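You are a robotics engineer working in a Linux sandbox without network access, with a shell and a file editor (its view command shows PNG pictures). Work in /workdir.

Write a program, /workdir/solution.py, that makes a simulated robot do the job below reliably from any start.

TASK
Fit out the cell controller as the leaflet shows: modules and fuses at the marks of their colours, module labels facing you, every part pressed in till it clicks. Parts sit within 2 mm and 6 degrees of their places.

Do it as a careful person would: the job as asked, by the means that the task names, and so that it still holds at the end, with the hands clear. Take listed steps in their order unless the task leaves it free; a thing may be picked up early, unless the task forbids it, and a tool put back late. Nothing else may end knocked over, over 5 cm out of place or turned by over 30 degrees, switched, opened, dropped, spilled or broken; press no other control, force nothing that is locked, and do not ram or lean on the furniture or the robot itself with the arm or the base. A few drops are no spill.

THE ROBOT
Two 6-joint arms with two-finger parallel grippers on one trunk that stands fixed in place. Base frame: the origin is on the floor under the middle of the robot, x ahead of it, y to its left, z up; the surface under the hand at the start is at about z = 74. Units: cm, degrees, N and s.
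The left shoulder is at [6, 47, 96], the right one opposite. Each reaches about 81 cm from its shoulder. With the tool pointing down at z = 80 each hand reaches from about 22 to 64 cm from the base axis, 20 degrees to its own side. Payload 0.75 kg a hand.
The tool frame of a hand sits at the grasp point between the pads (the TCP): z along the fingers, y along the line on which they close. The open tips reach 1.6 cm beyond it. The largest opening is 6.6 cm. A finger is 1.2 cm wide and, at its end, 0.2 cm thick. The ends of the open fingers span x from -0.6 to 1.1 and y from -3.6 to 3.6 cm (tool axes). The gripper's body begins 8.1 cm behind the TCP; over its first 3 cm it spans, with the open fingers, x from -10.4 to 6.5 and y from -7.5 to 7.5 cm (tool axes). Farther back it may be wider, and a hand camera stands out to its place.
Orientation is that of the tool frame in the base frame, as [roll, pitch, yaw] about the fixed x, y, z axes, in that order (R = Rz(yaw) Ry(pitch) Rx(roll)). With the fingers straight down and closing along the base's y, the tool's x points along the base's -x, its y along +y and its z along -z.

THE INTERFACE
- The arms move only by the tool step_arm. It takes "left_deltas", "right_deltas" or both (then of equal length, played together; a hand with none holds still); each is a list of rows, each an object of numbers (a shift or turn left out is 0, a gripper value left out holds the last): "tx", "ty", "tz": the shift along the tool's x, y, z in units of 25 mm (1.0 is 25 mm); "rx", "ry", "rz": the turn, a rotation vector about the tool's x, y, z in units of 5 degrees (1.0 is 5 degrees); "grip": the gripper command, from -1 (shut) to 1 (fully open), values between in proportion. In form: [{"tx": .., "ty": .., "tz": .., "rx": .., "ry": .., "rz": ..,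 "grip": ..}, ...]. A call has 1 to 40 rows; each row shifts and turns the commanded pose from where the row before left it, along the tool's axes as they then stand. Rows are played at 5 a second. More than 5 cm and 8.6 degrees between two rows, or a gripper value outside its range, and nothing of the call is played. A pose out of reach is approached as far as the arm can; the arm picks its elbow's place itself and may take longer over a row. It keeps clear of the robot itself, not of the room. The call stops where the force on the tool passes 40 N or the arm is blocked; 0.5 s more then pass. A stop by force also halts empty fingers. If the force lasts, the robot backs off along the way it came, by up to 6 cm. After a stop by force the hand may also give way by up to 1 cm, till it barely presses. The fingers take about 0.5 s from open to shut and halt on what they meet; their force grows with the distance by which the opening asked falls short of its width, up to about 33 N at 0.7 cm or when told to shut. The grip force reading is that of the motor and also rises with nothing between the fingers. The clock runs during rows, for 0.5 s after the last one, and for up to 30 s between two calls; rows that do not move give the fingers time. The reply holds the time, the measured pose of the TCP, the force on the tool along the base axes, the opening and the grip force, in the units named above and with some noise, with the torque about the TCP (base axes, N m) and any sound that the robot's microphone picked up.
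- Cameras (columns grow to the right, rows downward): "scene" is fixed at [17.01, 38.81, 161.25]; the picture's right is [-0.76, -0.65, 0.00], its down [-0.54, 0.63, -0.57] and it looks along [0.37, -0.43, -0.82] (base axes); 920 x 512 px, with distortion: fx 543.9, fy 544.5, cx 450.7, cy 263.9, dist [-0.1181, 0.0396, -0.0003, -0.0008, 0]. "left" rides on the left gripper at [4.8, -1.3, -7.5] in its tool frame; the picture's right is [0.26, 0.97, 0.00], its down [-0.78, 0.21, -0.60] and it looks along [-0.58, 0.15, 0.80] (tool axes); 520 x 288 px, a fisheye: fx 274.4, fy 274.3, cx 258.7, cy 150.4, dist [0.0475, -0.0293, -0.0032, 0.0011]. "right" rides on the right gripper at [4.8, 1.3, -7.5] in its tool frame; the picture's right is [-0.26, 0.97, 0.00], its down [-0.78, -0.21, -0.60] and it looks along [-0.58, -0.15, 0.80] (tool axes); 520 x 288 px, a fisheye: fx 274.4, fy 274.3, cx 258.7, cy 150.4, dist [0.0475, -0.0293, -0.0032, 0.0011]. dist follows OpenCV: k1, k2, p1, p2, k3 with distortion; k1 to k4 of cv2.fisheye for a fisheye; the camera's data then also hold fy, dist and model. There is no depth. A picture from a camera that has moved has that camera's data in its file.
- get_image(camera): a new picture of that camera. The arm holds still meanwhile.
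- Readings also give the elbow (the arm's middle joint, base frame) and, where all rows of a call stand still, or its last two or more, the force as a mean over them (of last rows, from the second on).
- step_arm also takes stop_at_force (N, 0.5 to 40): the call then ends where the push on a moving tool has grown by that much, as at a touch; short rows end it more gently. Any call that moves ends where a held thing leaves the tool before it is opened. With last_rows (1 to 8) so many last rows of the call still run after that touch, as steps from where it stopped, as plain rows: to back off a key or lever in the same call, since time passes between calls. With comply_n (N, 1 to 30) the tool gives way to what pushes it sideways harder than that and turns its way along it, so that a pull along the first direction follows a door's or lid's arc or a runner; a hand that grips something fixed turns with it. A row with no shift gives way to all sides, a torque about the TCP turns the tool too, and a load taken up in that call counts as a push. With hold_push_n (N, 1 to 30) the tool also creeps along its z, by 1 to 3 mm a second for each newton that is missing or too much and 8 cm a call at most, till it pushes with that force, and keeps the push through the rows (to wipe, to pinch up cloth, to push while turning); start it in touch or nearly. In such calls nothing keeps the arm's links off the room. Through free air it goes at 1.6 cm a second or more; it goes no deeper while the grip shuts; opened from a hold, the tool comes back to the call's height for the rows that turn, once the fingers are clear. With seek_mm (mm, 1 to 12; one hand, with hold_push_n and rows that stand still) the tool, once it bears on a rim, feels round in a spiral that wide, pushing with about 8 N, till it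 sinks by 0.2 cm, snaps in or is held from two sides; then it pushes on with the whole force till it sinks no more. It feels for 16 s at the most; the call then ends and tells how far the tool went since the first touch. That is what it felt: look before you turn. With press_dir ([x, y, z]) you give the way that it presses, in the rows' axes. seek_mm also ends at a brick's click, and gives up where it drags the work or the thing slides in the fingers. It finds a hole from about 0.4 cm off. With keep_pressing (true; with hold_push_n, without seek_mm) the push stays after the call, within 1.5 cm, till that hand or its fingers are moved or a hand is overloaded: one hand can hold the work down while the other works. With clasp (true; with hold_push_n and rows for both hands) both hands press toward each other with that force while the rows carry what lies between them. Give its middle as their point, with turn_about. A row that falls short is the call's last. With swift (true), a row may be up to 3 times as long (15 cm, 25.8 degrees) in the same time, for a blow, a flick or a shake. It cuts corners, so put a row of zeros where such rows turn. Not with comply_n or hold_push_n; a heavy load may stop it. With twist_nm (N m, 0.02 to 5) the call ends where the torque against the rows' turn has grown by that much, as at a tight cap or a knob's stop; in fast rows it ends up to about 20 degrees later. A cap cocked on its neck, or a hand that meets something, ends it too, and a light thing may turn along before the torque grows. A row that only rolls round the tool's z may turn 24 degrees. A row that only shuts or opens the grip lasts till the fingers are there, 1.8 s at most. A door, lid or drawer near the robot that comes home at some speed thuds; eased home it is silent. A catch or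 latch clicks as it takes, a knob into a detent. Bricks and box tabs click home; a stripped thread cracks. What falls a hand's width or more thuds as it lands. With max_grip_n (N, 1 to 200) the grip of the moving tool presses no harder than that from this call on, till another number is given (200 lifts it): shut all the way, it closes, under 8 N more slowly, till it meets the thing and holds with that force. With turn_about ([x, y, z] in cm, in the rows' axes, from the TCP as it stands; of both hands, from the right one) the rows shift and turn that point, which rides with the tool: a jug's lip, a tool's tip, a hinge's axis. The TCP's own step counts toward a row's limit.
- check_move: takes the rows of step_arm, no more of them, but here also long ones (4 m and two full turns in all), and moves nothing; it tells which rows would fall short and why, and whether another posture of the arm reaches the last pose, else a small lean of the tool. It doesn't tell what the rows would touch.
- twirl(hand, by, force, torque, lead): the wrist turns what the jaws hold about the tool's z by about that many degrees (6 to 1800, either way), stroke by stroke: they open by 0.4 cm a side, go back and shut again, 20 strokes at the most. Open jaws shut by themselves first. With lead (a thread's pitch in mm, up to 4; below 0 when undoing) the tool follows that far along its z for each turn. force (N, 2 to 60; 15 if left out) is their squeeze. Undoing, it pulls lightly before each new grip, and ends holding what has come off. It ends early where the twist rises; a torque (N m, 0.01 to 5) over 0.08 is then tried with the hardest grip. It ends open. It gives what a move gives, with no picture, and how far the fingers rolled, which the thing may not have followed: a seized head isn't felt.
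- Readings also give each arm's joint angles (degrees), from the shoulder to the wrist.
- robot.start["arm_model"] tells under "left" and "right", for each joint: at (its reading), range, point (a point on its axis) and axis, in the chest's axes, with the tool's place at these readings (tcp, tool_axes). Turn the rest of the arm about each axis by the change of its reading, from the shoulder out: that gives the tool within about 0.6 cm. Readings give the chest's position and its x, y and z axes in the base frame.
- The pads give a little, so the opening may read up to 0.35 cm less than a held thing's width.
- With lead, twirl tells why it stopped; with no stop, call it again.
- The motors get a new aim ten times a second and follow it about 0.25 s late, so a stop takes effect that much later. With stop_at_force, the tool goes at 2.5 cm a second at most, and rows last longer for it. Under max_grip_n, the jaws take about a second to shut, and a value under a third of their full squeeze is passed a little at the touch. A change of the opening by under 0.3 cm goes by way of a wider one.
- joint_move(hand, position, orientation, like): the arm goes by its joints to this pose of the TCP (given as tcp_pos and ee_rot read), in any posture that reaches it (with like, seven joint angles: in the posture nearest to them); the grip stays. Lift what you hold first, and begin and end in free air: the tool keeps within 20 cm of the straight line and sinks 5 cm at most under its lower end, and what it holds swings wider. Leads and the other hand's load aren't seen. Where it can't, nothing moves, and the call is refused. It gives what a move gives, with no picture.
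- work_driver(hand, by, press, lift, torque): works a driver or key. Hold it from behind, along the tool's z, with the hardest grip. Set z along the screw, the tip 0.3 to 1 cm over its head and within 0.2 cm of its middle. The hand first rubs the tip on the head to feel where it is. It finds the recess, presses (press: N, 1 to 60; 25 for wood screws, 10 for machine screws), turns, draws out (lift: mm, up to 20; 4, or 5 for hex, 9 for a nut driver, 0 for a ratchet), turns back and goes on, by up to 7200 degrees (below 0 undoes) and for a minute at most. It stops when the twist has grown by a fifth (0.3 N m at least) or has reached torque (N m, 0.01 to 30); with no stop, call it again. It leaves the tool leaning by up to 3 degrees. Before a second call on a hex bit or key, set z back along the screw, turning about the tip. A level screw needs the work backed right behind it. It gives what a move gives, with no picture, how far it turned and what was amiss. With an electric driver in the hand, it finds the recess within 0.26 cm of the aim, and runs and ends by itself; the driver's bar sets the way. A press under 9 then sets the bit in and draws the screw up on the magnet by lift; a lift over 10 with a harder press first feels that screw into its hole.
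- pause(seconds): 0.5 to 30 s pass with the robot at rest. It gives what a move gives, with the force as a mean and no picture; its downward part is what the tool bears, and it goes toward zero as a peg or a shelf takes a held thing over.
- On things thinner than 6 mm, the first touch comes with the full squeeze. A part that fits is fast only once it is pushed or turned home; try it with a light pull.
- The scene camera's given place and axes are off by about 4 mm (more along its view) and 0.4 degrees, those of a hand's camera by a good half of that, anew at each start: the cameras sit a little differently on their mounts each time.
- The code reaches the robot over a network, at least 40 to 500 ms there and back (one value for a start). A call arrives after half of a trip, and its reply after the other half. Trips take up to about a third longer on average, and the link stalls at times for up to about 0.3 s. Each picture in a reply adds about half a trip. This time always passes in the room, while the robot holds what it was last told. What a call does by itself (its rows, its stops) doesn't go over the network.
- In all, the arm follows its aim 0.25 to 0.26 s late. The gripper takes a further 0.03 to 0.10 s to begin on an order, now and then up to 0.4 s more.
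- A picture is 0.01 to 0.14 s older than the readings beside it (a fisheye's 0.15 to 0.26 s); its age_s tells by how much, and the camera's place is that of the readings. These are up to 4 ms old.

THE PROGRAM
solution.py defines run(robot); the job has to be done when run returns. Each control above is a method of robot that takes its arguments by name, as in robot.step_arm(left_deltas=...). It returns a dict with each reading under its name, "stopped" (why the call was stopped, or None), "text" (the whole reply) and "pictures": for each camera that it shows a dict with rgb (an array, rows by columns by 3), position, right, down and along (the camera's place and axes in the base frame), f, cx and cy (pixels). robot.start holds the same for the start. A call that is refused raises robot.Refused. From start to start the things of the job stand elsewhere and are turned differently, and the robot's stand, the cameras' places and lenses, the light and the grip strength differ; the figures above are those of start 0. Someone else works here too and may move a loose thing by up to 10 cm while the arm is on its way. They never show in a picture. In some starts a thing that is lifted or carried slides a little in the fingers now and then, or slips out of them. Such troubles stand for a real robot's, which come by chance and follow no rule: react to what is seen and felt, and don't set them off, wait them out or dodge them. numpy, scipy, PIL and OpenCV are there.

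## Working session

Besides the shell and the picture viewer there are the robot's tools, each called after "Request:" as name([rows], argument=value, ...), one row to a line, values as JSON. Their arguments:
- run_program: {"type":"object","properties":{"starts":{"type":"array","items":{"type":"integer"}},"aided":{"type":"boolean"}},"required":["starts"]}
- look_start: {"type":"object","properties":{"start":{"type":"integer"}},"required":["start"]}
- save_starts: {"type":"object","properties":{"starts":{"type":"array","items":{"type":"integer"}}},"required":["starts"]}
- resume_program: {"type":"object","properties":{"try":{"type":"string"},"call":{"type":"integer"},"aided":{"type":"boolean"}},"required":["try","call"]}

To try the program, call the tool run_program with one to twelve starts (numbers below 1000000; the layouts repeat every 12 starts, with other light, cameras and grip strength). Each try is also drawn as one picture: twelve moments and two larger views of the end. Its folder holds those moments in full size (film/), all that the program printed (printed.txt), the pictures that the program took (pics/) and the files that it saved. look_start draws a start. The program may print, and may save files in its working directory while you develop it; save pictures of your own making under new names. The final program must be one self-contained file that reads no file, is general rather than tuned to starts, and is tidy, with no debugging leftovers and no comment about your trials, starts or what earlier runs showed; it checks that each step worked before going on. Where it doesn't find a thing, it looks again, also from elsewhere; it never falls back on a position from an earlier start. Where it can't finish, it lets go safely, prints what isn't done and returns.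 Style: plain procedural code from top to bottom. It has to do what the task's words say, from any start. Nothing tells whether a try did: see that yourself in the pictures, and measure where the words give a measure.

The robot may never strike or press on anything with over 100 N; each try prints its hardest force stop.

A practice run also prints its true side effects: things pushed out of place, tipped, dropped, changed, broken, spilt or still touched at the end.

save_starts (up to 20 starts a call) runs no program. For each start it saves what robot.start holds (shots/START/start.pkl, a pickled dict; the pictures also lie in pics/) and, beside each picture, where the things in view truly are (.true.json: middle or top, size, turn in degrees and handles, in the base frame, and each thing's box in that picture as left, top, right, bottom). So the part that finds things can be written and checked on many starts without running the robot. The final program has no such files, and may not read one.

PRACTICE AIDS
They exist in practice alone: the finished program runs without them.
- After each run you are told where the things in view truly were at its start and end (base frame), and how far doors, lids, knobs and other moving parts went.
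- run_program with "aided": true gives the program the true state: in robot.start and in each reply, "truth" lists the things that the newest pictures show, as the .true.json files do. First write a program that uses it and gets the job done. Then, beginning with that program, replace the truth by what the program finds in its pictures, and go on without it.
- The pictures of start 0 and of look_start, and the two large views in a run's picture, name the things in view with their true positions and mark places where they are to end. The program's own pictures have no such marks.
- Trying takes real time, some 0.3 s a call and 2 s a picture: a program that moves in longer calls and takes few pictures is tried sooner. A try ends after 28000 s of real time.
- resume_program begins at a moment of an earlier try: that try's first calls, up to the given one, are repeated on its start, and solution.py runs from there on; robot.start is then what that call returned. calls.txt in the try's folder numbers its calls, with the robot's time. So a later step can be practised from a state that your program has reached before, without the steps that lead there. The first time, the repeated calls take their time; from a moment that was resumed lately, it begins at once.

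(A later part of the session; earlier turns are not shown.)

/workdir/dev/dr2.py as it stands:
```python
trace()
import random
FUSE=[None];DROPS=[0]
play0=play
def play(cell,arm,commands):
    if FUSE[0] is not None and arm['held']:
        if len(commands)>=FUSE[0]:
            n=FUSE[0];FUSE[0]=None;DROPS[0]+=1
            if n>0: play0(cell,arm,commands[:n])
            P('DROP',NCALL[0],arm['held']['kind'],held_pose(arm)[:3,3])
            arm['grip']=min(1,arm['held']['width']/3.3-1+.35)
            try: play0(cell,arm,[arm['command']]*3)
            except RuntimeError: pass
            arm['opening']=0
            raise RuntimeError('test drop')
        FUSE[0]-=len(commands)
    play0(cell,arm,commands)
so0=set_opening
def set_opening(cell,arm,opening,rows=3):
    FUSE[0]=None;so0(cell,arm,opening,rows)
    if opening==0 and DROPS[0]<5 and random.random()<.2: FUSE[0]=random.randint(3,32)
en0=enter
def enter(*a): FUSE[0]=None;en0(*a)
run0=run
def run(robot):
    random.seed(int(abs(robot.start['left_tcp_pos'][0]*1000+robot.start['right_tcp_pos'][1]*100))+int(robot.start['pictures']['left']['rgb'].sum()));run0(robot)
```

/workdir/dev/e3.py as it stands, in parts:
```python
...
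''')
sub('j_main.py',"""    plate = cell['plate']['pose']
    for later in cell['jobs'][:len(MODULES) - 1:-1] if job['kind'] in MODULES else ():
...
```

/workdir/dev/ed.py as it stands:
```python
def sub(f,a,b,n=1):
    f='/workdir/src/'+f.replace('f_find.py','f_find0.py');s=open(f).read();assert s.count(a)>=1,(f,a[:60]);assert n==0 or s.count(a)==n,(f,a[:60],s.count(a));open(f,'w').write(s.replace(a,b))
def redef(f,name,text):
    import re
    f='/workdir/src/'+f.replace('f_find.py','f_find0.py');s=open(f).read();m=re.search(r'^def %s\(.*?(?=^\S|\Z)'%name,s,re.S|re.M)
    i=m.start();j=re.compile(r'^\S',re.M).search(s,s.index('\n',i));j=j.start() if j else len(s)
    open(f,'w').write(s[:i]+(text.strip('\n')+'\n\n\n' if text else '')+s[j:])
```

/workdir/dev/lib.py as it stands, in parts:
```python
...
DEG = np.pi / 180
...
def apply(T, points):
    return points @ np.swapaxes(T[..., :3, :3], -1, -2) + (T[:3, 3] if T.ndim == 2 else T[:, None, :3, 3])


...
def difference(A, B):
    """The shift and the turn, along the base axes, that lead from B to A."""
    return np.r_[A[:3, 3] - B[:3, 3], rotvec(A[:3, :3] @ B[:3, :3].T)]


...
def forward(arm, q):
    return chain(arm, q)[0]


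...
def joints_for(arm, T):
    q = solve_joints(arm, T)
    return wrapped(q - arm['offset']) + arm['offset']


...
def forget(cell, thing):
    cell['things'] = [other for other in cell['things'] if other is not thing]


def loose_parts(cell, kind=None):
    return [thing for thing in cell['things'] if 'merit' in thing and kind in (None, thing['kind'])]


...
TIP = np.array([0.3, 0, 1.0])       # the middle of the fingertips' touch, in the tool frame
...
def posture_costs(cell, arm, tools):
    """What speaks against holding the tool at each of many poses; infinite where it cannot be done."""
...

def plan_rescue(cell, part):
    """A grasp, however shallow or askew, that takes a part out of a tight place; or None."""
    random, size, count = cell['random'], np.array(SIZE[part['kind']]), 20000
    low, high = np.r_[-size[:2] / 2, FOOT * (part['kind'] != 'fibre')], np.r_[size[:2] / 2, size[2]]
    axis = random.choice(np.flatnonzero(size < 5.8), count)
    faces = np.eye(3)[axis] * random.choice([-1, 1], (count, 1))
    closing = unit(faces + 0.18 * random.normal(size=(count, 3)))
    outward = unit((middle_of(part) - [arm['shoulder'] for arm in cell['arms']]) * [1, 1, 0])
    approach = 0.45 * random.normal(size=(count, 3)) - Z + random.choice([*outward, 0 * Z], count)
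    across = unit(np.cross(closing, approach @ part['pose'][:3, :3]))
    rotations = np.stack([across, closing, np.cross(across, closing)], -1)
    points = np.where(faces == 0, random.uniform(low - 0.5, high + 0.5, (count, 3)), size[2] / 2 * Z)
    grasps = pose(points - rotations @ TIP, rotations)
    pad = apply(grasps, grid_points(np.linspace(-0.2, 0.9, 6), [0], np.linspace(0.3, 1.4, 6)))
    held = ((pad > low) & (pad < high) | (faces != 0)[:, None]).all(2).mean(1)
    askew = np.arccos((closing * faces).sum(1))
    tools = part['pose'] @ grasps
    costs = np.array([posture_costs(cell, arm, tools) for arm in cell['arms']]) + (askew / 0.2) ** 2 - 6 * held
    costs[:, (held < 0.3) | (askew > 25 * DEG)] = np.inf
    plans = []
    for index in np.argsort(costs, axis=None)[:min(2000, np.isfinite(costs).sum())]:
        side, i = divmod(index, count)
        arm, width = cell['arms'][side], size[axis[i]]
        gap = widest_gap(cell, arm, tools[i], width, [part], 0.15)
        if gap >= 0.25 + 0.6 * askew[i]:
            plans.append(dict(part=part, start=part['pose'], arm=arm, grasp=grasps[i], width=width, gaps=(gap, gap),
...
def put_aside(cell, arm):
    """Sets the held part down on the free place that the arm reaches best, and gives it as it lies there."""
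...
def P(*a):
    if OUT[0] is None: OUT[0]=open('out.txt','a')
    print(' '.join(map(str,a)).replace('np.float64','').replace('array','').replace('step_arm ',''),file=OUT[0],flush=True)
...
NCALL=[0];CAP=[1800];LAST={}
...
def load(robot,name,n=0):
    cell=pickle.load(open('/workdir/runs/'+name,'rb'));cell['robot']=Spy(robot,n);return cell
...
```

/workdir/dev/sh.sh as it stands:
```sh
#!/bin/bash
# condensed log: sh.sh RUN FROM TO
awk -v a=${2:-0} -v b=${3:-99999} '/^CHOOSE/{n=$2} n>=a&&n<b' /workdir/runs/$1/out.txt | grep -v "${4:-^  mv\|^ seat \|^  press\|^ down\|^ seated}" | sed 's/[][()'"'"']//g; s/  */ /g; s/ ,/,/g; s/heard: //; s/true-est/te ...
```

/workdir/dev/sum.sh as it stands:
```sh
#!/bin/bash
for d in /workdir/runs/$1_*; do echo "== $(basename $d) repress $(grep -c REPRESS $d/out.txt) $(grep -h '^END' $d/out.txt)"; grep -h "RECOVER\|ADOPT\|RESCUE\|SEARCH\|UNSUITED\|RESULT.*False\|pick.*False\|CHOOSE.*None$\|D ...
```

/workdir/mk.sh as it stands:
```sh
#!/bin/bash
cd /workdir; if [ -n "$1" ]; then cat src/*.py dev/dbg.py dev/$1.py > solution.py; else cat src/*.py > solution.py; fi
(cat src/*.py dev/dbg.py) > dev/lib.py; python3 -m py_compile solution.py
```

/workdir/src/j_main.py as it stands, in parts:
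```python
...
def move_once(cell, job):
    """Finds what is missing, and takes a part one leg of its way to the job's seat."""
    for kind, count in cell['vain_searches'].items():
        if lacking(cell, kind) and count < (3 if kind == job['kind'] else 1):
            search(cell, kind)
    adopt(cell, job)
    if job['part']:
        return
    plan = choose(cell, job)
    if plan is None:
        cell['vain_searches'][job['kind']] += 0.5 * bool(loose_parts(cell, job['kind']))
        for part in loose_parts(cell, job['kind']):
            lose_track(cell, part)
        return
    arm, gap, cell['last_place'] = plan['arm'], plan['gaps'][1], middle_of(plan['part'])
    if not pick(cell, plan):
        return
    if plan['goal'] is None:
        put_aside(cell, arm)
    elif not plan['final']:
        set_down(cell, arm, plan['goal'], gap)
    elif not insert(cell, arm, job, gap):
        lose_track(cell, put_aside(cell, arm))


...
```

```bash
cd /workdir; cp dev/dr2.py dev/dr3.py; cat >> dev/dr3.py <<'E'

in0=insert;PH=[0]
def insert(cell,arm,job,gap):
    if job['kind'] in('plug','relay','red') and not PH[0] and random.random()<.04:
        PH[0]=1;FUSE[0]=None;P('DROP phantom',NCALL[0],job['name']);forget(cell,put_aside(cell,arm))
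        job['part']=dict(kind=job['kind'],pose=cell['plate']['pose']@job['seat']);job['doubt']=30.;cell['things'].append(job['part']);return True
    return in0(cell,arm,job,gap)
CAP[0]=2500
E
sed -i 's/DROPS\[0\]<5 and random.random()<.2/DROPS[0]<3 and random.random()<.15/' dev/dr3.py; ./mk.sh dr3
```

```text
(no output)
```

Request:
run_program(starts=[87,88,89,90,91,92,93,94], aided=true)

```text
start 87: the program ran to its end; ended at 1824 s after 823 calls; force stops 0; side effects: none; picture: runs/031_start87/film.png
truly, at the start (base frame, cm): power module middle [43.0, 8.5, 77.0], turned -122.0 degrees; terminal plug middle [40.5, -22.1, 75.3], turned -52.0 degrees; network module middle [43.0, 18.5, 77.0], turned -107.0 degrees; input module middle [60.5, 28.1, 77.0], turned -88.0 degrees; terminal plug middle [40.0, -15.5, 75.3], turned -126.0 degrees; drive module middle [53.4, 10.4, 77.0], turned -126.0 degrees; terminal plug middle [39.2, -31.5, 75.3], turned -76.0 degrees; safety module middle [64.5, 10.9, 77.0], turned -81.0 degrees; terminal plug middle [52.4, -38.2, 75.3], turned -72.0 degrees; fibre transceiver middle [72.2, 22.0, 77.0], turned -98.0 degrees; fibre transceiver middle [71.6, 18.0, 77.0], turned -98.0 degrees; relay middle [65.5, -12.7, 76.0], turned -84.0 degrees; relay middle [54.4, -27.4, 76.0], turned -76.0 degrees; relay middle [56.6, -33.0, 76.0], turned -83.0 degrees; plug-in fuse middle [59.7, -22.1, 75.3], turned -71.0 degrees; plug-in fuse middle [52.4, -21.7, 75.3], turned -91.0 degrees
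truly, at the end (base frame, cm): power module middle [58.9, 3.2, 78.4], turned -89.0 degrees; terminal plug middle [59.3, -15.2, 81.9], turned 90.0 degrees; network module middle [58.9, -1.4, 78.4], turned -90.0 degrees; input module middle [58.9, -6.0, 78.4], turned -90.0 degrees; terminal plug middle [59.3, 3.2, 81.9], turned -90.0 degrees; drive module middle [58.9, -10.6, 78.4], turned -90.0 degrees; terminal plug middle [59.3, -6.0, 81.9], turned -90.0 degrees; safety module middle [58.9, -15.2, 78.4], turned -89.0 degrees; terminal plug middle [59.3, -10.6, 81.9], turned -89.0 degrees; fibre transceiver middle [60.6, -1.4, 80.9], turned -89.0 degrees; fibre transceiver middle [58.0, -1.4, 80.9], turned -89.0 degrees; relay middle [51.1, 3.2, 77.6], turned -90.0 degrees; relay middle [51.1, -1.4, 77.5], turned 90.0 degrees; relay middle [51.1, -6.0, 77.6], turned 90.0 degrees; plug-in fuse middle [51.1, -11.2, 76.9], turned -90.0 degrees; plug-in fuse middle [51.1, -15.4, 76.8], turned -91.0 degrees
safety module: test drop
safety module: test drop
plug of the safety module: test drop

start 88: the program ran to its end; ended at 1606 s after 706 calls; force stops 0; side effects: none; picture: runs/031_start88/film.png
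truly, at the start (base frame, cm): power module middle [42.1, 14.3, 77.0], turned -82.0 degrees; terminal plug middle [42.6, -21.2, 75.3], turned -81.0 degrees; network module middle [49.1, 23.8, 77.0], turned -74.0 degrees; input module middle [38.9, 24.3, 77.0], turned -60.0 degrees; terminal plug middle [46.9, -26.8, 75.3], turned -73.0 degrees; drive module middle [50.7, 14.0, 77.0], turned -79.0 degrees; terminal plug middle [45.3, -32.5, 75.3], turned -110.0 degrees; safety module middle [63.1, 14.4, 77.0], turned -90.0 degrees; terminal plug middle [44.4, -40.2, 75.3], turned -117.0 degrees; fibre transceiver middle [65.9, 23.7, 77.0], turned -90.0 degrees; fibre transceiver middle [65.9, 19.7, 77.0], turned -90.0 degrees; relay middle [54.6, -22.2, 76.0], turned -57.0 degrees; relay middle [57.3, -28.9, 76.0], turned -87.0 degrees; relay middle [54.5, -37.2, 76.0], turned -114.0 degrees; plug-in fuse middle [63.5, -21.7, 75.3], turned -117.0 degrees; plug-in fuse middle [52.0, -28.7, 75.3], turned -113.0 degrees
truly, at the end (base frame, cm): power module middle [58.9, 3.2, 78.4], turned -90.0 degrees; terminal plug middle [59.3, -10.6, 81.9], turned -89.0 degrees; network module middle [58.9, -1.4, 78.4], turned -90.0 degrees; input module middle [58.9, -6.0, 78.4], turned -90.0 degrees; terminal plug middle [59.3, -15.2, 81.9], turned -90.0 degrees; drive module middle [58.9, -10.6, 78.4], turned -90.0 degrees; terminal plug middle [59.3, 3.2, 81.9], turned -90.0 degrees; safety module middle [58.9, -15.2, 78.4], turned -90.0 degrees; terminal plug middle [59.3, -6.0, 81.9], turned -90.0 degrees; fibre transceiver middle [60.6, -1.4, 80.9], turned -90.0 degrees; fibre transceiver middle [58.0, -1.4, 80.9], turned -90.0 degrees; relay middle [51.1, -6.0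, 77.6], turned -90.0 degrees; relay middle [51.1, -1.4, 77.6], turned -90.0 degrees; relay middle [51.0, 3.1, 77.7], turned -90.0 degrees; plug-in fuse middle [51.1, -11.2, 76.9], turned -90.0 degrees; plug-in fuse middle [51.1, -15.4, 76.8], turned -90.0 degrees
network module: the left arm was stopped: stopped in row 3 (left hand): the held thing left the tool; the commanded pose is now the measured one
network module: the left arm was stopped: stopped in row 1 (left hand): the held thing left the tool; the commanded pose is now the measured one
input module: test drop
safety module: test drop

start 89: the program ran to its end; ended at 2040 s after 923 calls; force stops 0; side effects: none; picture: runs/031_start89/film.png
truly, at the start (base frame, cm): power module middle [48.3, 12.5, 77.0], turned -106.0 degrees; terminal plug middle [49.3, -24.0, 75.3], turned -96.0 degrees; network module middle [39.6, 10.4, 77.0], turned -87.0 degrees; input module middle [48.7, 28.6, 77.0], turned -72.0 degrees; terminal plug middle [35.3, -26.2, 75.3], turned -110.0 degrees; drive module middle [55.9, 11.5, 77.0], turned -91.0 degrees; terminal plug middle [51.3, -29.6, 75.3], turned -58.0 degrees; safety module middle [58.3, 24.1, 77.0], turned -64.0 degrees; terminal plug middle [59.9, -37.0, 75.3], turned -67.0 degrees; fibre transceiver middle [66.6, 18.4, 77.0], turned -64.0 degrees; fibre transceiver middle [68.3, 14.8, 77.0], turned -64.0 degrees; relay middle [54.8, -22.8, 76.0], turned -122.0 degrees; relay middle [43.9, -18.3, 76.0], turned -99.0 degrees; relay middle [54.5, -38.5, 76.0], turned -103.0 degrees; plug-in fuse middle [57.3, -29.4, 75.3], turned -82.0 degrees; plug-in fuse middle [64.4, -29.1, 75.3], turned -79.0 degrees
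truly, at the end (base frame, cm): power module middle [58.9, 3.2, 78.4], turned -90.0 degrees; terminal plug middle [59.3, -6.0, 81.9], turned -90.0 degrees; network module middle [58.9, -1.4, 78.4], turned -90.0 degrees; input module middle [58.9, -6.0, 78.4], turned -90.0 degrees; terminal plug middle [59.3, -10.6, 81.9], turned -90.0 degrees; drive module middle [58.9, -10.6, 78.4], turned -90.0 degrees; terminal plug middle [59.3, -15.2, 81.9], turned 90.0 degrees; safety module middle [58.9, -15.2, 78.4], turned -90.0 degrees; terminal plug middle [59.3, 3.2, 81.9], turned -90.0 degrees; fibre transceiver middle [60.6, -1.4, 80.9], turned -90.0 degrees; fibre transceiver middle [58.0, -1.4, 80.9], turned -90.0 degrees; relay middle [51.1, -6.0, 77.6], turned 89.0 degrees; relay middle [51.1, 3.2, 77.6], turned -90.0 degrees; relay middle [51.1, -1.4, 77.6], turned -90.0 degrees; plug-in fuse middle [51.1, -11.2, 76.8], turned -90.0 degrees; plug-in fuse middle [51.1, -15.4, 76.8], turned -89.0 degrees
input module: test drop
safety module: test drop
safety module: test drop

start 90: the program ran to its end; ended at 2477 s after 988 calls; force stops 0; side effects: none; picture: runs/031_start90/film.png
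truly, at the start (base frame, cm): power module middle [36.6, 6.2, 77.0], turned -80.0 degrees; terminal plug middle [41.3, -14.4, 75.3], turned -85.0 degrees; network module middle [53.8, 22.0, 77.0], turned -112.0 degrees; input module middle [41.2, 18.7, 77.0], turned -54.0 degrees; terminal plug middle [42.6, -27.5, 75.3], turned -97.0 degrees; drive module middle [47.3, 11.7, 77.0], turned -106.0 degrees; terminal plug middle [58.3, -29.0, 75.3], turned -78.0 degrees; safety module middle [58.3, 11.6, 77.0], turned -82.0 degrees; terminal plug middle [57.3, -38.3, 75.3], turned -104.0 degrees; fibre transceiver middle [68.3, 22.9, 77.0], turned -75.0 degrees; fibre transceiver middle [69.4, 19.0, 77.0], turned -75.0 degrees; relay middle [66.4, -17.8, 76.0], turned -73.0 degrees; relay middle [55.3, -21.3, 76.0], turned -66.0 degrees; relay middle [63.1, -38.9, 76.0], turned -72.0 degrees; plug-in fuse middle [61.0, -23.3, 75.3], turned -112.0 degrees; plug-in fuse middle [65.1, -33.5, 75.3], turned -99.0 degrees
truly, at the end (base frame, cm): power module middle [58.9, 3.2, 78.4], turned -89.0 degrees; terminal plug middle [59.3, -10.6, 81.9], turned -90.0 degrees; network module middle [58.9, -1.4, 78.4], turned -90.0 degrees; input module middle [69.7, -4.3, 76.8], turned -67.0 degrees; terminal plug middle [59.3, -15.2, 81.9], turned -90.0 degrees; drive module middle [58.9, -10.6, 78.4], turned -90.0 degrees; terminal plug middle [58.3, -29.0, 75.3], turned -78.0 degrees; safety module middle [58.9, -15.2, 78.4], turned -90.0 degrees; terminal plug middle [59.3, 3.2, 81.9], turned -89.0 degrees; fibre transceiver middle [60.6, -1.4, 80.9], turned -90.0 degrees; fibre transceiver middle [58.0, -1.4, 80.9], turned -90.0 degrees; relay middle [51.1, 3.2, 77.6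], turned -90.0 degrees; relay middle [51.1, -5.9, 77.6], turned -90.0 degrees; relay middle [51.2, -1.4, 77.6], turned -90.0 degrees; plug-in fuse middle [51.1, -11.2, 76.8], turned -91.0 degrees; plug-in fuse middle [51.1, -15.4, 76.8], turned -90.0 degrees
network module: test drop
input module: test drop
input module: test drop
not fitted: input module
not fitted: plug of the input module

start 91: the program ran to its end; ended at 2160 s after 1000 calls; force stops 0; side effects: none; picture: runs/031_start91/film.png
truly, at the start (base frame, cm): power module middle [43.2, 1.5, 77.0], turned -77.0 degrees; terminal plug middle [48.8, -21.3, 75.3], turned -84.0 degrees; network module middle [52.1, 21.0, 77.0], turned -111.0 degrees; input module middle [37.4, 15.4, 77.0], turned -76.0 degrees; terminal plug middle [49.1, -25.9, 75.3], turned -99.0 degrees; drive module middle [53.8, 13.7, 77.0], turned -109.0 degrees; terminal plug middle [42.6, -33.9, 75.3], turned -58.0 degrees; safety module middle [59.9, 24.0, 77.0], turned -110.0 degrees; terminal plug middle [45.5, -43.3, 75.3], turned -103.0 degrees; fibre transceiver middle [66.1, 17.3, 77.0], turned -86.0 degrees; fibre transceiver middle [66.5, 13.4, 77.0], turned -86.0 degrees; relay middle [43.6, -25.3, 76.0], turned -111.0 degrees; relay middle [55.9, -21.3, 76.0], turned -107.0 degrees; relay middle [58.9, -29.2, 76.0], turned -74.0 degrees; plug-in fuse middle [52.9, -30.6, 75.3], turned -70.0 degrees; plug-in fuse middle [71.2, -33.0, 75.3], turned -101.0 degrees
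truly, at the end (base frame, cm): power module middle [58.9, 3.2, 78.4], turned -90.0 degrees; terminal plug middle [59.3, -10.6, 81.9], turned -90.0 degrees; network module middle [58.9, -1.4, 78.4], turned -90.0 degrees; input module middle [58.9, -6.0, 78.4], turned -90.0 degrees; terminal plug middle [59.3, -6.0, 81.9], turned -90.0 degrees; drive module middle [58.9, -10.6, 78.4], turned -90.0 degrees; terminal plug middle [59.3, 3.2, 81.9], turned -90.0 degrees; safety module middle [58.9, -15.2, 78.4], turned -90.0 degrees; terminal plug middle [59.3, -15.2, 81.9], turned -90.0 degrees; fibre transceiver middle [60.6, -1.4, 80.9], turned -90.0 degrees; fibre transceiver middle [58.0, -1.4, 80.9], turned -90.0 degrees; relay middle [51.1, 3.3, 77.6], turned -90.0 degrees; relay middle [51.1, -1.4, 77.6], turned -89.0 degrees; relay middle [51.1, -5.9, 77.6], turned -91.0 degrees; plug-in fuse middle [51.1, -11.2, 76.9], turned -90.0 degrees; plug-in fuse middle [51.1, -15.4, 76.8], turned -90.0 degrees
input module: test drop
input module: test drop
safety module: test drop

start 92: the program ran to its end; ended at 1910 s after 760 calls; force stops 0; side effects: none; picture: runs/031_start92/film.png
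truly, at the start (base frame, cm): power module middle [40.6, 13.7, 77.0], turned -103.0 degrees; terminal plug middle [40.2, -12.7, 75.3], turned -92.0 degrees; network module middle [48.9, 18.0, 77.0], turned -99.0 degrees; input module middle [46.1, 26.8, 77.0], turned -72.0 degrees; terminal plug middle [39.7, -21.9, 75.3], turned -115.0 degrees; drive module middle [50.7, 12.0, 77.0], turned -81.0 degrees; terminal plug middle [40.4, -34.2, 75.3], turned -62.0 degrees; safety module middle [59.4, 21.7, 77.0], turned -91.0 degrees; terminal plug middle [51.1, -43.8, 75.3], turned -66.0 degrees; fibre transceiver middle [66.2, 20.2, 77.0], turned -88.0 degrees; fibre transceiver middle [66.3, 16.2, 77.0], turned -88.0 degrees; relay middle [55.8, -22.9, 76.0], turned -109.0 degrees; relay middle [62.6, -21.3, 76.0], turned -61.0 degrees; relay middle [68.5, -30.6, 76.0], turned -92.0 degrees; plug-in fuse middle [61.0, -26.4, 75.3], turned -119.0 degrees; plug-in fuse middle [54.2, -33.9, 75.3], turned -72.0 degrees
truly, at the end (base frame, cm): power module middle [58.9, 3.2, 78.4], turned -90.0 degrees; terminal plug middle [59.3, -6.0, 81.9], turned -90.0 degrees; network module middle [58.9, -1.4, 78.4], turned -89.0 degrees; input module middle [58.9, -6.0, 78.4], turned -90.0 degrees; terminal plug middle [59.3, 3.2, 81.9], turned -90.0 degrees; drive module middle [58.9, -10.6, 78.4], turned -90.0 degrees; terminal plug middle [59.3, -10.6, 81.9], turned -90.0 degrees; safety module middle [58.9, -15.2, 78.4], turned -90.0 degrees; terminal plug middle [59.3, -15.2, 81.9], turned -90.0 degrees; fibre transceiver middle [60.6, -1.4, 80.9], turned -90.0 degrees; fibre transceiver middle [58.0, -1.4, 80.9], turned -89.0 degrees; relay middle [51.1, -1.4,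 77.6], turned -89.0 degrees; relay middle [51.1, -6.0, 77.6], turned -90.0 degrees; relay middle [51.1, 3.2, 77.6], turned -90.0 degrees; plug-in fuse middle [51.1, -11.2, 76.8], turned -90.0 degrees; plug-in fuse middle [51.1, -15.4, 76.9], turned -90.0 degrees
network module: test drop
network module: test drop
drive module: test drop

start 93: the program ran to its end; ended at 1815 s after 730 calls; force stops 0; side effects: none; picture: runs/031_start93/film.png
truly, at the start (base frame, cm): power module middle [38.2, 6.4, 77.0], turned -98.0 degrees; terminal plug middle [48.9, -25.5, 75.3], turned -94.0 degrees; network module middle [41.4, 21.1, 77.0], turned -58.0 degrees; input module middle [39.7, 12.8, 77.0], turned -91.0 degrees; terminal plug middle [38.1, -21.1, 75.3], turned -111.0 degrees; drive module middle [54.0, 11.5, 77.0], turned -121.0 degrees; terminal plug middle [39.8, -32.9, 75.3], turned -112.0 degrees; safety module middle [57.8, 23.2, 77.0], turned -91.0 degrees; terminal plug middle [43.7, -40.9, 75.3], turned -60.0 degrees; fibre transceiver middle [65.8, 23.6, 77.0], turned -88.0 degrees; fibre transceiver middle [66.0, 19.6, 77.0], turned -88.0 degrees; relay middle [43.9, -23.2, 76.0], turned -103.0 degrees; relay middle [54.3, -24.5, 76.0], turned -69.0 degrees; relay middle [54.9, -31.8, 76.0], turned -96.0 degrees; plug-in fuse middle [63.5, -22.6, 75.3], turned -81.0 degrees; plug-in fuse middle [60.2, -31.9, 75.3], turned -107.0 degrees
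truly, at the end (base frame, cm): power module middle [58.9, 3.2, 78.4], turned -89.0 degrees; terminal plug middle [59.3, -10.6, 81.9], turned -90.0 degrees; network module middle [58.9, -1.4, 78.4], turned -89.0 degrees; input module middle [58.9, -6.0, 78.4], turned -89.0 degrees; terminal plug middle [59.3, 3.2, 81.9], turned -89.0 degrees; drive module middle [58.9, -10.6, 78.4], turned -90.0 degrees; terminal plug middle [59.3, -6.0, 81.9], turned -89.0 degrees; safety module middle [58.9, -15.2, 78.4], turned -90.0 degrees; terminal plug middle [59.3, -15.2, 81.9], turned -90.0 degrees; fibre transceiver middle [60.6, -1.4, 80.9], turned -89.0 degrees; fibre transceiver middle [58.0, -1.4, 80.9], turned -89.0 degrees; relay middle [51.1, -1.4, 77.6], turned -90.0 degrees; relay middle [51.1, 3.2, 77.6], turned -91.0 degrees; relay middle [51.1, -6.0, 77.6], turned -90.0 degrees; plug-in fuse middle [51.1, -11.2, 76.9], turned -90.0 degrees; plug-in fuse middle [51.1, -15.4, 76.8], turned -90.0 degrees
relay 1: test drop
relay 3: test drop
relay 3: test drop

start 94: the program ran to its end; ended at 1718 s after 774 calls; force stops 0; side effects: none; picture: runs/031_start94/film.png
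truly, at the start (base frame, cm): power module middle [39.6, 5.4, 77.0], turned -65.0 degrees; terminal plug middle [55.1, -29.4, 75.3], turned -76.0 degrees; network module middle [47.8, 20.5, 77.0], turned -77.0 degrees; input module middle [40.1, 20.6, 77.0], turned -93.0 degrees; terminal plug middle [41.5, -23.7, 75.3], turned -71.0 degrees; drive module middle [47.4, 10.5, 77.0], turned -79.0 degrees; terminal plug middle [39.3, -32.5, 75.3], turned -91.0 degrees; safety module middle [61.7, 13.6, 77.0], turned -123.0 degrees; terminal plug middle [44.9, -37.0, 75.3], turned -77.0 degrees; fibre transceiver middle [68.8, 24.5, 77.0], turned -91.0 degrees; fibre transceiver middle [68.7, 20.5, 77.0], turned -91.0 degrees; relay middle [45.0, -17.4, 76.0], turned -124.0 degrees; relay middle [58.8, -23.8, 76.0], turned -102.0 degrees; relay middle [58.8, -35.0, 76.0], turned -110.0 degrees; plug-in fuse middle [66.4, -16.9, 75.3], turned -92.0 degrees; plug-in fuse middle [64.9, -26.8, 75.3], turned -122.0 degrees
truly, at the end (base frame, cm): power module middle [58.9, 3.2, 78.4], turned -90.0 degrees; terminal plug middle [59.3, 3.2, 81.9], turned -90.0 degrees; network module middle [58.9, -1.4, 78.4], turned -90.0 degrees; input module middle [58.9, -6.0, 78.4], turned -90.0 degrees; terminal plug middle [59.3, -15.2, 81.9], turned -90.0 degrees; drive module middle [70.6, -5.1, 77.0], turned -104.0 degrees; terminal plug middle [59.3, -6.0, 81.9], turned -90.0 degrees; safety module middle [58.9, -15.2, 78.4], turned -90.0 degrees; terminal plug middle [44.9, -37.0, 75.3], turned -77.0 degrees; fibre transceiver middle [60.6, -1.4, 80.9], turned -90.0 degrees; fibre transceiver middle [58.0, -1.4, 80.9], turned -90.0 degrees; relay middle [51.2, 3.2, 77.6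], turned -90.0 degrees; relay middle [51.1, -6.0, 77.6], turned -90.0 degrees; relay middle [51.1, -1.4, 77.6], turned -89.0 degrees; plug-in fuse middle [51.2, -11.2, 76.9], turned -90.0 degrees; plug-in fuse middle [51.1, -15.4, 76.8], turned -90.0 degrees
network module: test drop
drive module: test drop
not fitted: drive module
not fitted: plug of the drive module
```

```bash
cd /workdir; W=48 dev/sum.sh 031 | cut -c1-900; W=190 dev/sh.sh 031_start94 0 9999 | grep -A12 "DROP.*drive" | head -24; W=190 dev/sh.sh 031_start90 0 9999 | grep -A6 "DROP.*input" | head -24
```

```text
== 031_start87 repress 8 END 823 1824.1 [] 0
DROP 265 safety 59.3 -15.15 76.99|RECOVER 266|SEARCH 280 safety 23 False 60.87, -17.8, 77.29, |SEARCH 293 red 17 False 61.06, -27.14, 74.61, 0.| pick 310 False 5.61 False|DROP 317 safety 55.72 -27.68 83.99|RECOVER 318|SEARCH 332 safety 19 False 60.39, -34.87, 75.38,|SEARCH 352 relay 30 False 34.94, -8.93, 73.92, 0|DROP 584 plug 56.67 -16.18 83.44|RECOVER 585|SEARCH 600 plug 21 False 57.98, -14.06, 82.83, 0| pick 759 False 5.56 False|SEARCH 772 red 16 False 33.39, -15.1, 74.61, 0.,|
== 031_start88 repress 9 END 706 1605.8 [] 0
RECOVER 113|SEARCH 127 network 23 False 47.14, 24., 73.94, -|RECOVER 136|SEARCH 152 network 23 False 38.18, 0.92, 73.94, |DROP 192 input 40.87 11.01 76.48|RECOVER 193|SEARCH 208 input 20 False 41.05, 10.83, 73.94, 0|DROP 278 safety 34.06 -12.03 83.45|RECOVER 279|SEARCH 295 safety 19 False 38.57, -10.12, 75.43,|
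== 031_start89 repress 19 END 923 2040.0 [] 0
DROP 162 input 34.29 -3.47 74.39|RECOVER 163|SEARCH 180 input 21 False 34.77, -3.37, 73.85, -|DROP 260 safety 57.97 23.66 75.72|RECOVER 261|SEARCH 275 safety 20 False 58.2, 23.79, 73.85, 0|DROP 295 safety 55.78 -13.73 84.14|RECOVER 296|SEARCH 310 safety 23 False 55.37, -18.3, 77.83, |SEARCH 323 relay 17 False 43.63, -18.57, 73.86, |RESULT safety module False 0|SEARCH 433 safety 20 False 34.29, -14.87, 73.85,| pick 738 False 4.74 False|SEARCH 751 plug 17 False 48.82, -34.91, 74.72, -|
== 031_start90 repress 8 END 988 2476.6 ['input module', 'plug of the input module'] 0
DROP 142 network 58.39 -1.93 78.3 |RECOVER 143|SEARCH 157 network 27 False 58.22, -1.98, 77.5, |DROP 206 input 40.74 18.28 76.87|RECOVER 207|SEARCH 221 input 20 False 40.63, 18.3, 73.85, -0|DROP 242 input 57.61 -6.74 84.09|RECOVER 243|SEARCH 364 input 182 True |CHOOSE 364 927.5 20:24 input module 0.1 None|SEARCH 426 input 99 False 76.33, 8.98, 73.98, 0.|CHOOSE 426 1141.0 20:28 input module 0.3 None|SEARCH 456 input 46 False 76.31, 8.87, 73.95, -0|CHOOSE 456 1237.9 20:30 input module 0.2 None|SEARCH 518 input 93 False 76.02, 8.57, 73.99, -0|CHOOSE 518 1430.2 20:33 input module 0.3 None|SEARCH 552 input 53 False 76.32, 8.98, 73.96, 0.|CHOOSE 552 1540.1 20:35 input module 0.2 None|CHOOSE 552 1540.1 20:35 input module 0.1 None|CHOOSE 552 1540.1 20:35 input module 0.1 None|CHOOSE 552 1540.1 20:35 input module 0.1 None|CHOOSE 552 1540.1 20:35 input module 0.1 None|CHOOSE 552 1540.1 20:35 input
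== 031_start91 repress 37 END 1000 2160.2 [] 0
DROP 166 input 36.86 15.75 76.31|RECOVER 167|SEARCH 181 input 20 False 36.82, 16.47, 73.94, 0|DROP 202 input 34.45 -2.54 76.3 |RECOVER 203|SEARCH 219 input 19 False 34.47, -2.58, 73.94, -| pick 270 False 5.95 False|DROP 317 safety 34.05 -2.4 74.19|RECOVER 318|SEARCH 335 safety 19 False 34.03, -2.13, 73.94, |DROP phantom 547 plug of the drive module|SEARCH 966 plug 17 False 34.44, -14.87, 73.94, 0|
== 031_start92 repress 9 END 760 1909.8 [] 0
DROP 118 network 48.82 19.35 79. |RECOVER 119|SEARCH 133 network 23 False 47.2, 20.65, 75.17, |DROP 175 network 59.67 -0.24 78.03|RECOVER 176|SEARCH 191 network 26 False 59.67, -0.38, 77.34,|DROP 299 drive 34.68 -2.77 81.57|RECOVER 300|SEARCH 316 drive 19 False 34.66, -2.61, 73.68, -|
== 031_start93 repress 14 END 730 1814.8 [] 0
DROP 524 relay 53.86 -25.04 74.89|RECOVER 525|SEARCH 539 relay 17 False 54.24, -32.12, 74.21, |DROP 596 relay 50.91 -6.48 77.53|RECOVER 597|SEARCH 613 relay 17 False 39.45, -4.8, 75.2, 0.,|DROP 624 relay 34.01 -15.37 74.48|RECOVER 625|SEARCH 640 relay 15 False 34.13, -15.62, 74.13, |
== 031_start94 repress 9 END 774 1717.7 ['drive module', 'plug of the drive module'] 0
DROP 142 network 38.27 0.3 75.69|RECOVER 143|SEARCH 160 network 22 False 38.34, 0.37, 73.98, |DROP 259 drive 59.26 -10.6 79.14|RECOVER 260|SEARCH 274 drive 21 False 68.95, -7.27, 80., -0.|CHOOSE 274 601.3 20:19 drive module 0.4 drive, r| pick 282 False 4.93 False|SEARCH 294 drive 22 False 68.99, -7.09, 80., -0.|CHOOSE 294 650.2 20:19 drive module 0.4 None|SEARCH 306 drive 21 False 68.99, -7.09, 80., -0.|CHOOSE 306 686.9 20:21 drive module 0.4 None|SEARCH 318 drive 21 False 68.98, -7.09, 80., -0.|CHOOSE 318 722.6 20:21 drive module 0.3 drive, r| pick 325 False 4.96 False|SEARCH 337 drive 21 False 70.76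, -4.52, 80., -0.|CHOOSE 337 769.6 20:22 drive module 0.3 None|SEARCH 349 drive 20 False 70.77, -4.52, 80., -0.|CHOOSE 349 805.4 20:23 drive module 0.3 None|SEARCH 361 drive 20 False 70.77, -4.52, 80., -0.|CHOOSE 361 841.0 20:24 drive module 0.3 None|SEARCH 373 drive 20 False 70.76, -4.53, 8
DROP 259 drive 59.26 -10.6 79.14
RECOVER 260
 examine 274 True 10 guess 69.02 -7.23 76.79 6.6 0.84 68.95, -7.27, 76.99, -0., -0., -1., 11.4, 0.77, np.False_, te -1.49 -5.3 0.08 tilt 180/180
SEARCH 274 drive 21 False 68.95, -7.27, 80., -0., -0., -1., 0.77
CHOOSE 274 601.3 20:19 drive module 0.4 drive, right, False, 45, 2.98, 1., 1., 1.87, 0., 1.06, 68.95, -7.27, 80., RESCUE, 49.4
 spot 276 True 68.91 -7.31 79.93 142.9 0.1
 pick 282 False 4.93 False
 examine 294 True 10 guess 68.97 -7.09 76.91 29.9 0.8 68.99, -7.09, 76.99, -0., -0., -1., 30.6, 0.74, np.False_, te -1.87 -5.08 0.08 tilt 180/180
SEARCH 294 drive 22 False 68.99, -7.09, 80., -0., -0., -1., 0.74
CHOOSE 294 650.2 20:19 drive module 0.4 None
 examine 306 True 10 guess 68.97 -7.09 76.9 30.8 0.79 68.99, -7.09, 76.99, -0., -0., -1., 31.2, 0.73, np.False_, te -1.89 -5.08 0.08 tilt 180/180
SEARCH 306 drive 21 False 68.99, -7.09, 80., -0., -0., -1., 0.73
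CHOOSE 306 686.9 20:21 drive module 0.4 None
DROP 206 input 40.74 18.28 76.87
RECOVER 207
 examine 221 True 8 guess 40.63 18.34 76.89 39.8 0.99 40.63, 18.3, 76.86, -0., 0., 1., 41.7, 0.79, np.False_, te 6.66 3.04 1.35 tilt 0/0
SEARCH 221 input 20 False 40.63, 18.3, 73.85, -0., 0., 1., 0.79
CHOOSE 221 479.2 20:16 input module 0.5 input, left, False, 0, 2.98, 1., 1., 0., 0., 4.8, 40.63, 18.3, 73.85, 33.72, -3.27, 73.85, 9.1
 spot 223 True 40.72 18.3 73.88 35.1 0.1
 pick 227 True 2.96 -0.05 -0. 4.78
--
DROP 242 input 57.61 -6.74 84.09
RECOVER 243
 examine 291 False 9 guess 57.87 -7.98 86.39 3.1 0.9 False
 examine 329 False 10 guess 55.9 -10.73 78.28 1.1 0.46 False
 examine 343 False 9 guess 61.05 -12.57 86.75 3.9 0.79 False
 examine 364 False 10 guess 55.53 -10.97 79.83 1.2 0.94 False
SEARCH 364 input 182 True 
```

```bash
cd /workdir/dev; export OMP_NUM_THREADS=1; cat > g6.py <<'E'
from lib import *
import glob
def glides(run):
    f=open(f'/workdir/runs/{run}/glides.pkl','rb');G=[]
    while True:
        try: G.append(pickle.load(f))
        except EOFError: return G
run='031_start94';cell=pickle.load(open(f'/workdir/runs/{run}/cell274.pkl','rb'))
print(cell['zones']['leaflet']['pose'][:3,3],[ (a['shoulder'],a['upper'],a['fore'],a['hand'],a['bend']/DEG,a['low']/DEG,a['high']/DEG) for a in cell['arms']][1])
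for g in glides(run):
    if 274<=g['n']<283 or 318<=g['n']<326:
        arm=cell['arms'][g['side']=='right'];a,b,c=(forward(arm,g[k]+arm['offset']) for k in('start','goal','end'))
        print(g['n'],g['side'],g['pace'],'goal',b[:3,3].round(1),'miss',difference(c,b)[:3].round(2),'q',(g['goal']/DEG).round(0),'qerr',((g['end']-g['goal'])/DEG).round(1))
ims=[cv2.imread(f'/workdir/runs/{run}/v{n}.pkl') for n in ()]
for r,n in (('031_start94',276),('031_start94',320),('031_start94',304)):
    f=glob.glob(f'/workdir/runs/{r}/v{n}.pkl') or glob.glob(f'/workdir/runs/{r}/v{n+2}.pkl')
    ims.append(pickle.load(open(f[0],'rb'))['rgb'][:,:,::-1])
fs=sorted(glob.glob('/workdir/runs/031_start90/v*.pkl'),key=lambda f:int(f.split('/v')[-1][:-4]))
ims+=[pickle.load(open(f,'rb'))['rgb'][:,:,::-1] for f in fs if int(f.split('/v')[-1][:-4])>243][:3]
cv2.imwrite('/workdir/v/a.png',np.vstack([np.hstack(ims[:3]),np.hstack(ims[3:6])]))
E
rm -f ../v/a.png; python3 g6.py; sed -n '/^CHOOSE 274/,/^ pick/p' ../runs/031_start94/out.txt | cut -c1-200
```

```text
[71.93 -5.48 73.98] (array([  6., -47.,  96.]), np.float64(30.581265506842584), np.float64(29.99814827618532), np.float64(19.97451125810091), np.float64(11.227400575072533), array([-175., -104.,    2., -175., -105., -175.]), array([175.,  70., 178., 175., 126., 175.]))
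274 right 3.5 goal [66.2 -7.2 82.5] miss [-0.06 -0.37 -0.61] q [  35.   63.   41.  -20.   37. -115.] qerr [-0.1  0.3  0.3 -0.5  0.4  0.4]
276 right 1.0 goal [66.2 -7.2 81.7] miss [-0.01  0.18  0.28] q [  35.   64.   41.  -21.   35. -114.] qerr [ 0.2 -0.  -0.4 -0.1  0.3 -0.1]
277 right 0.8 goal [66.2 -7.2 79.4] miss [ 0.18 -0.    0.34] q [  35.   66.   41.  -23.   34. -112.] qerr [-0.1 -0.2  0.1 -0.3 -0.5  0.3]
278 right 1.0 goal [66.2 -7.2 79.4] miss [ 0.05 -0.05 -0.05] q [  35.   66.   41.  -23.   34. -112.] qerr [-0.1  0.   0.1 -0.1 -0.3  0.1]
281 right 1.5 goal [66.2 -7.2 82.7] miss [-0.04  0.12  0.2 ] q [  35.   63.   41.  -21.   36. -115.] qerr [ 0.  -0.3  0.4  0.1 -0.4  0.1]
282 right 3.5 goal [61.4 -9.4 94.8] miss [-0.1   0.    0.42] q [  40.   47.   49.  -32.   55. -119.] qerr [-0.1 -0.9  1.   0.4 -0.8 -0.2]
318 right 3.5 goal [65.7 -7.  82.5] miss [-0.01 -0.44 -0.41] q [  34.   61.   45.  -14.   32. -130.] qerr [-0.2 -0.1  0.7 -0.3  0.1 -0. ]
320 right 1.0 goal [65.6 -7.2 81.6] miss [0.03 0.21 0.07] q [  34.   62.   46.  -15.   31. -128.] qerr [ 0.1  0.1 -0.2 -0.  -0.4 -0.3]
321 right 0.8 goal [65.6 -7.2 79.5] miss [-0.07  0.13  0.1 ] q [  34.   64.   46.  -16.   29. -127.] qerr [ 0.1 -0.  -0.2  0.2  0.3 -0.4]
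324 right 1.5 goal [65.5 -6.6 83. ] miss [-0.03 -0.03 -0.11] q [  35.   61.   45.  -15.   32. -128.] qerr [ 0.1  0.   0.1 -0.8  0.   0.9]
325 right 3.5 goal [61.5 -9.2 94.8] miss [0.07 0.13 0.33] q [  40.   47.   48.  -32.   56. -119.] qerr [-0.  -0.2 -0.   0.1 -0.4  0.1]
CHOOSE 274 601.3 20:19 drive module 0.4 ('drive', 'right', False, 45, 2.98, ([1., 1.]), ([1.87, 0.  , 1.06]), ([68.95, -7.27, 80.  ]), 'RESCUE', (49.4))
 spot 276 True [68.91 -7.31 79.93] 142.9 0.1
 pick 282 False 4.93 False
```

View /workdir/v/a.png

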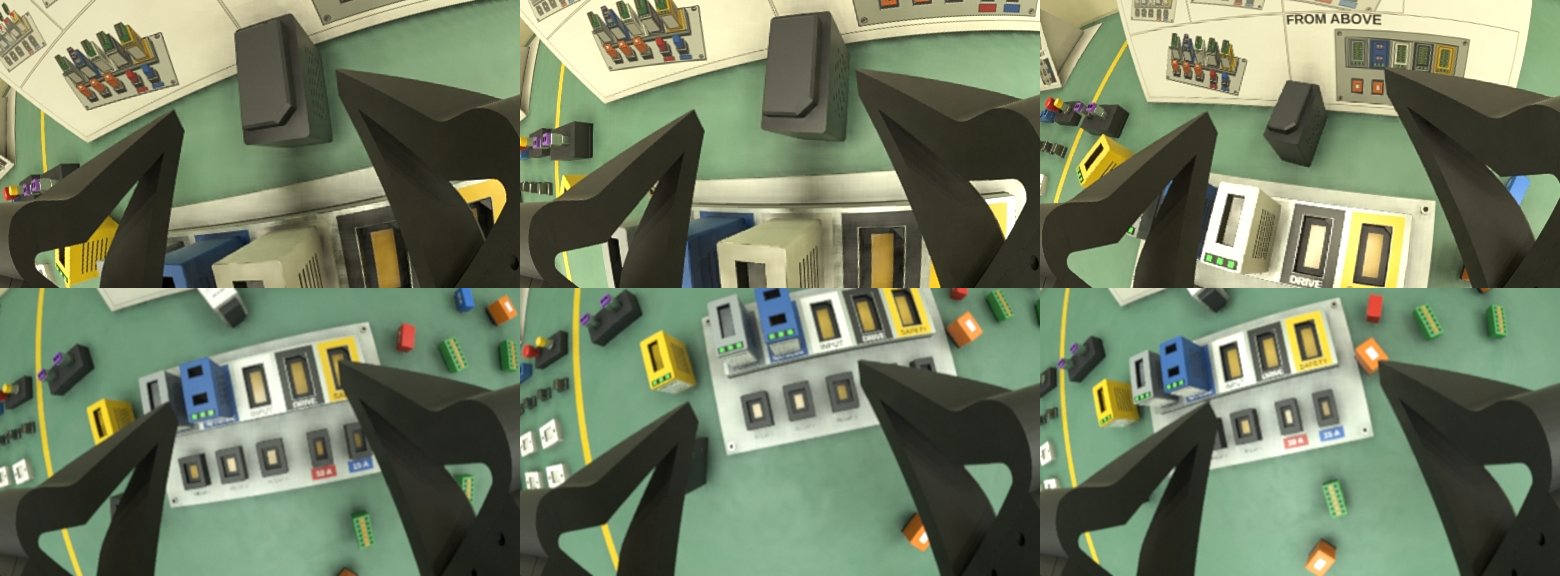

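```bash
cd /workdir/dev; export OMP_NUM_THREADS=1 OPENBLAS_NUM_THREADS=1; cat > r1.py <<'E'
from lib import *
import lib,inspect as I_,sys
import importlib;I_=importlib.import_module('inspect')
src=I_.getsource(lib.plan_rescue)
def variant(**kw):
    s=src
    for a,b in kw.values(): assert a in s,a;s=s.replace(a,b)
    d=dict(lib.__dict__);exec(s,d);return d['plan_rescue']
V=dict(old=variant(),
 soft=variant(a=("costs = np.array([posture_costs(cell, arm, tools) for arm in cell['arms']]) + (askew / 0.2) ** 2 - 6 * held","costs = 0.25*np.array([posture_costs(cell, arm, tools) for arm in cell['arms']]) + (askew / 0.2) ** 2 - 6 * held")),
 flat=variant(a=("costs = np.array([posture_costs(cell, arm, tools) for arm in cell['arms']]) + (askew / 0.2) ** 2 - 6 * held","costs = 0.25*np.array([posture_costs(cell, arm, tools) for arm in cell['arms']]) + (askew / 0.2) ** 2 - 6 * held"),b=("random.choice([*outward, 0 * Z], count)","random.choice(outward, count) * random.uniform(0, 2.5, (count, 1))"),c=("20000","40000")))
for run,n,kind in (('031_start94',274,'drive'),('031_start94',294,'drive'),('031_start94',337,'drive')):
    cell=pickle.load(open(f'/workdir/runs/{run}/cell{n}.pkl','rb'));part=loose_parts(cell,kind)[0]
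    for k,f in V.items():
        for seed in range(3):
            cell['random']=np.random.default_rng(seed);t=time.time();p=f(cell,part)
            if p:
                T=p['start']@p['grasp'];print(n,k,p['arm']['side'],'pitch',round(np.arccos(-T[2,2])/DEG),'tip',apply(p['grasp'],TIP).round(1),'askew',round(np.arccos(abs(p['grasp'][:3,1]).max())/DEG),p['gaps'][0],(joints_for(p['arm'],T)/DEG).round(0),round(p['cost'],1),round(time.time()-t,1))
            else: print(n,k,None)
E
python3 r1.py; cd ..; grep -h "left the tool" runs/02[3-9]*/printed.txt runs/03*/printed.txt | cut -d: -f1 | sort | uniq -c
```

```text
274 old right pitch 45 tip [1.9 0.  1.1] askew 18 1.0 [  37.   67.   40.  -27.   32. -118.] 49.4 0.1
274 old None
274 old None
274 soft right pitch 45 tip [1.9 0.  1.1] askew 18 1.0 [  37.   67.   40.  -27.   32. -118.] 46.2 0.1
274 soft None
274 soft None
274 flat right pitch 46 tip [2.  0.  1.3] askew 19 1.0 [  37.   66.   42.  -27.   30. -119.] 44.8 0.3
274 flat right pitch 45 tip [1.9 0.  0.9] askew 20 1.0 [  36.   66.   42.  -20.   30. -126.] 47.3 0.3
274 flat right pitch 44 tip [1.5 0.  1.4] askew 23 1.0 [  35.   67.   40.  -11.   30. -133.] 45.9 0.2
294 old right pitch 46 tip [1.9 0.  1.1] askew 18 1.0 [  38.   68.   38.  -28.   33. -116.] 50.5 0.1
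294 old None
294 old right pitch 51 tip [-0.1  0.   0.9] askew 23 1.0 [  35.   68.   40.  -29.   23. -131.] 53.8 0.1
294 soft right pitch 46 tip [1.9 0.  1.1] askew 18 1.0 [  38.   68.   38.  -28.   33. -116.] 46.4 0.1
294 soft None
294 soft right pitch 51 tip [-0.1  0.   0.9] askew 23 1.0 [  35.   68.   40.  -29.   23. -131.] 49.0 0.1
294 flat right pitch 45 tip [2.  0.  1.3] askew 19 1.0 [  37.   67.   40.  -26.   32. -119.] 45.1 0.2
294 flat right pitch 46 tip [1.9 0.  0.9] askew 20 1.0 [  37.   66.   42.  -25.   30. -121.] 47.5 0.2
294 flat right pitch 44 tip [1.5 0.  1.4] askew 23 1.0 [  35.   68.   38.  -13.   31. -131.] 46.2 0.2
337 old None
337 old None
337 old None
337 soft None
337 soft None
337 soft None
337 flat None
337 flat None
337 flat None
      3 drive module
      3 input module
      4 network module
      4 power module
```

```bash
cd /workdir; cat > dev/e4.py <<'E'
from ed import *
sub('j_main.py',"""    if plan is None:
        cell['vain""","""    if plan is None:        # a new look may show a way, but finding a part that cannot be taken is half in vain
        cell['vain""")
E
cd dev; python3 e4.py; cd ..; ./mk.sh; awk 'length>120{print FILENAME": "FNR}' solution.py; python3 - <<'E'
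import ast,re,collections
s=open('/workdir/solution.py').read();t=ast.parse(s)
names=collections.Counter(n.id for n in ast.walk(t) if isinstance(n,ast.Name) and isinstance(n.ctx,ast.Load))
for n in t.body:
    if isinstance(n,ast.FunctionDef):
        if not names[n.name] and n.name!='run': print('unused def',n.name)
        loads={m.id for m in ast.walk(n) if isinstance(m,ast.Name) and isinstance(m.ctx,ast.Load)}
        for m in ast.walk(n):
            if isinstance(m,ast.Name) and isinstance(m.ctx,ast.Store) and m.id not in loads and m.id!='_': print('unused local',n.name,m.id)
        for a in n.args.args:
            if a.arg not in loads: print('unused arg',n.name,a.arg)
    elif isinstance(n,ast.Assign):
        for m in ast.walk(n):
            if isinstance(m,ast.Name) and isinstance(m.ctx,ast.Store) and not names[m.id]: print('unused global',m.id)
print('defs twice',[k for k,c in collections.Counter(n.name for n in t.body if isinstance(n,ast.FunctionDef)).items() if c>1])
keys=collections.Counter(re.findall(r"\['(\w+)'\]|\.(?:get|pop)\('(\w+)'",s));used={a or b for a,b in keys}
print('set, never read:',{k.arg for n in ast.walk(t) if isinstance(n,ast.Call) and getattr(n.func,'id','')=='dict' for k in n.keywords if k.arg}-used)
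print(len(s.splitlines()),'lines')
E
grep -nE "open\(|pickle|imwrite|truth|trial|debug|TODO" solution.py; grep -n "print(" solution.py; tail -c 200 solution.py | cat -A | tail -3; cp solution.py dev/final_v1.py
```

```text
defs twice []
set, never read: {'input', 'safety', 'rail', 'black', 'holder', 'yellow', 'green', 'relay', 'neutral', 'white', 'blue', 'gold', 'orange', 'stand', 'led', 'modules', 'purple', 'plug', 'drive', 'red', 'pit'}
2154 lines
2084:            print('%s: %s' % (job['name'], error))
2123:            print('while checking:', error)
2134:            print('while withdrawing:', error)
2145:        print('gave up:', error)
2150:            print('not fitted:', job['name'])
2152:        print('parts in their seats that were not heard to click:', unlatched(cell))
        print('parts in their seats that were not heard to click:', unlatched(cell))$
$
$
```

```bash
cd /workdir; python3 - <<'E'
f='/workdir/src/j_main.py';s=open(f).read().rstrip('\n')+'\n';open(f,'w').write(s)
E
./mk.sh; cp solution.py dev/final_v1.py; md5sum solution.py; python3 -c "
import solution;print(solution.run)"
```

```text
0ba80cf2250fa13eec18a3bf21b64c9e  solution.py
<function run at 0x7f8950521300>
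```

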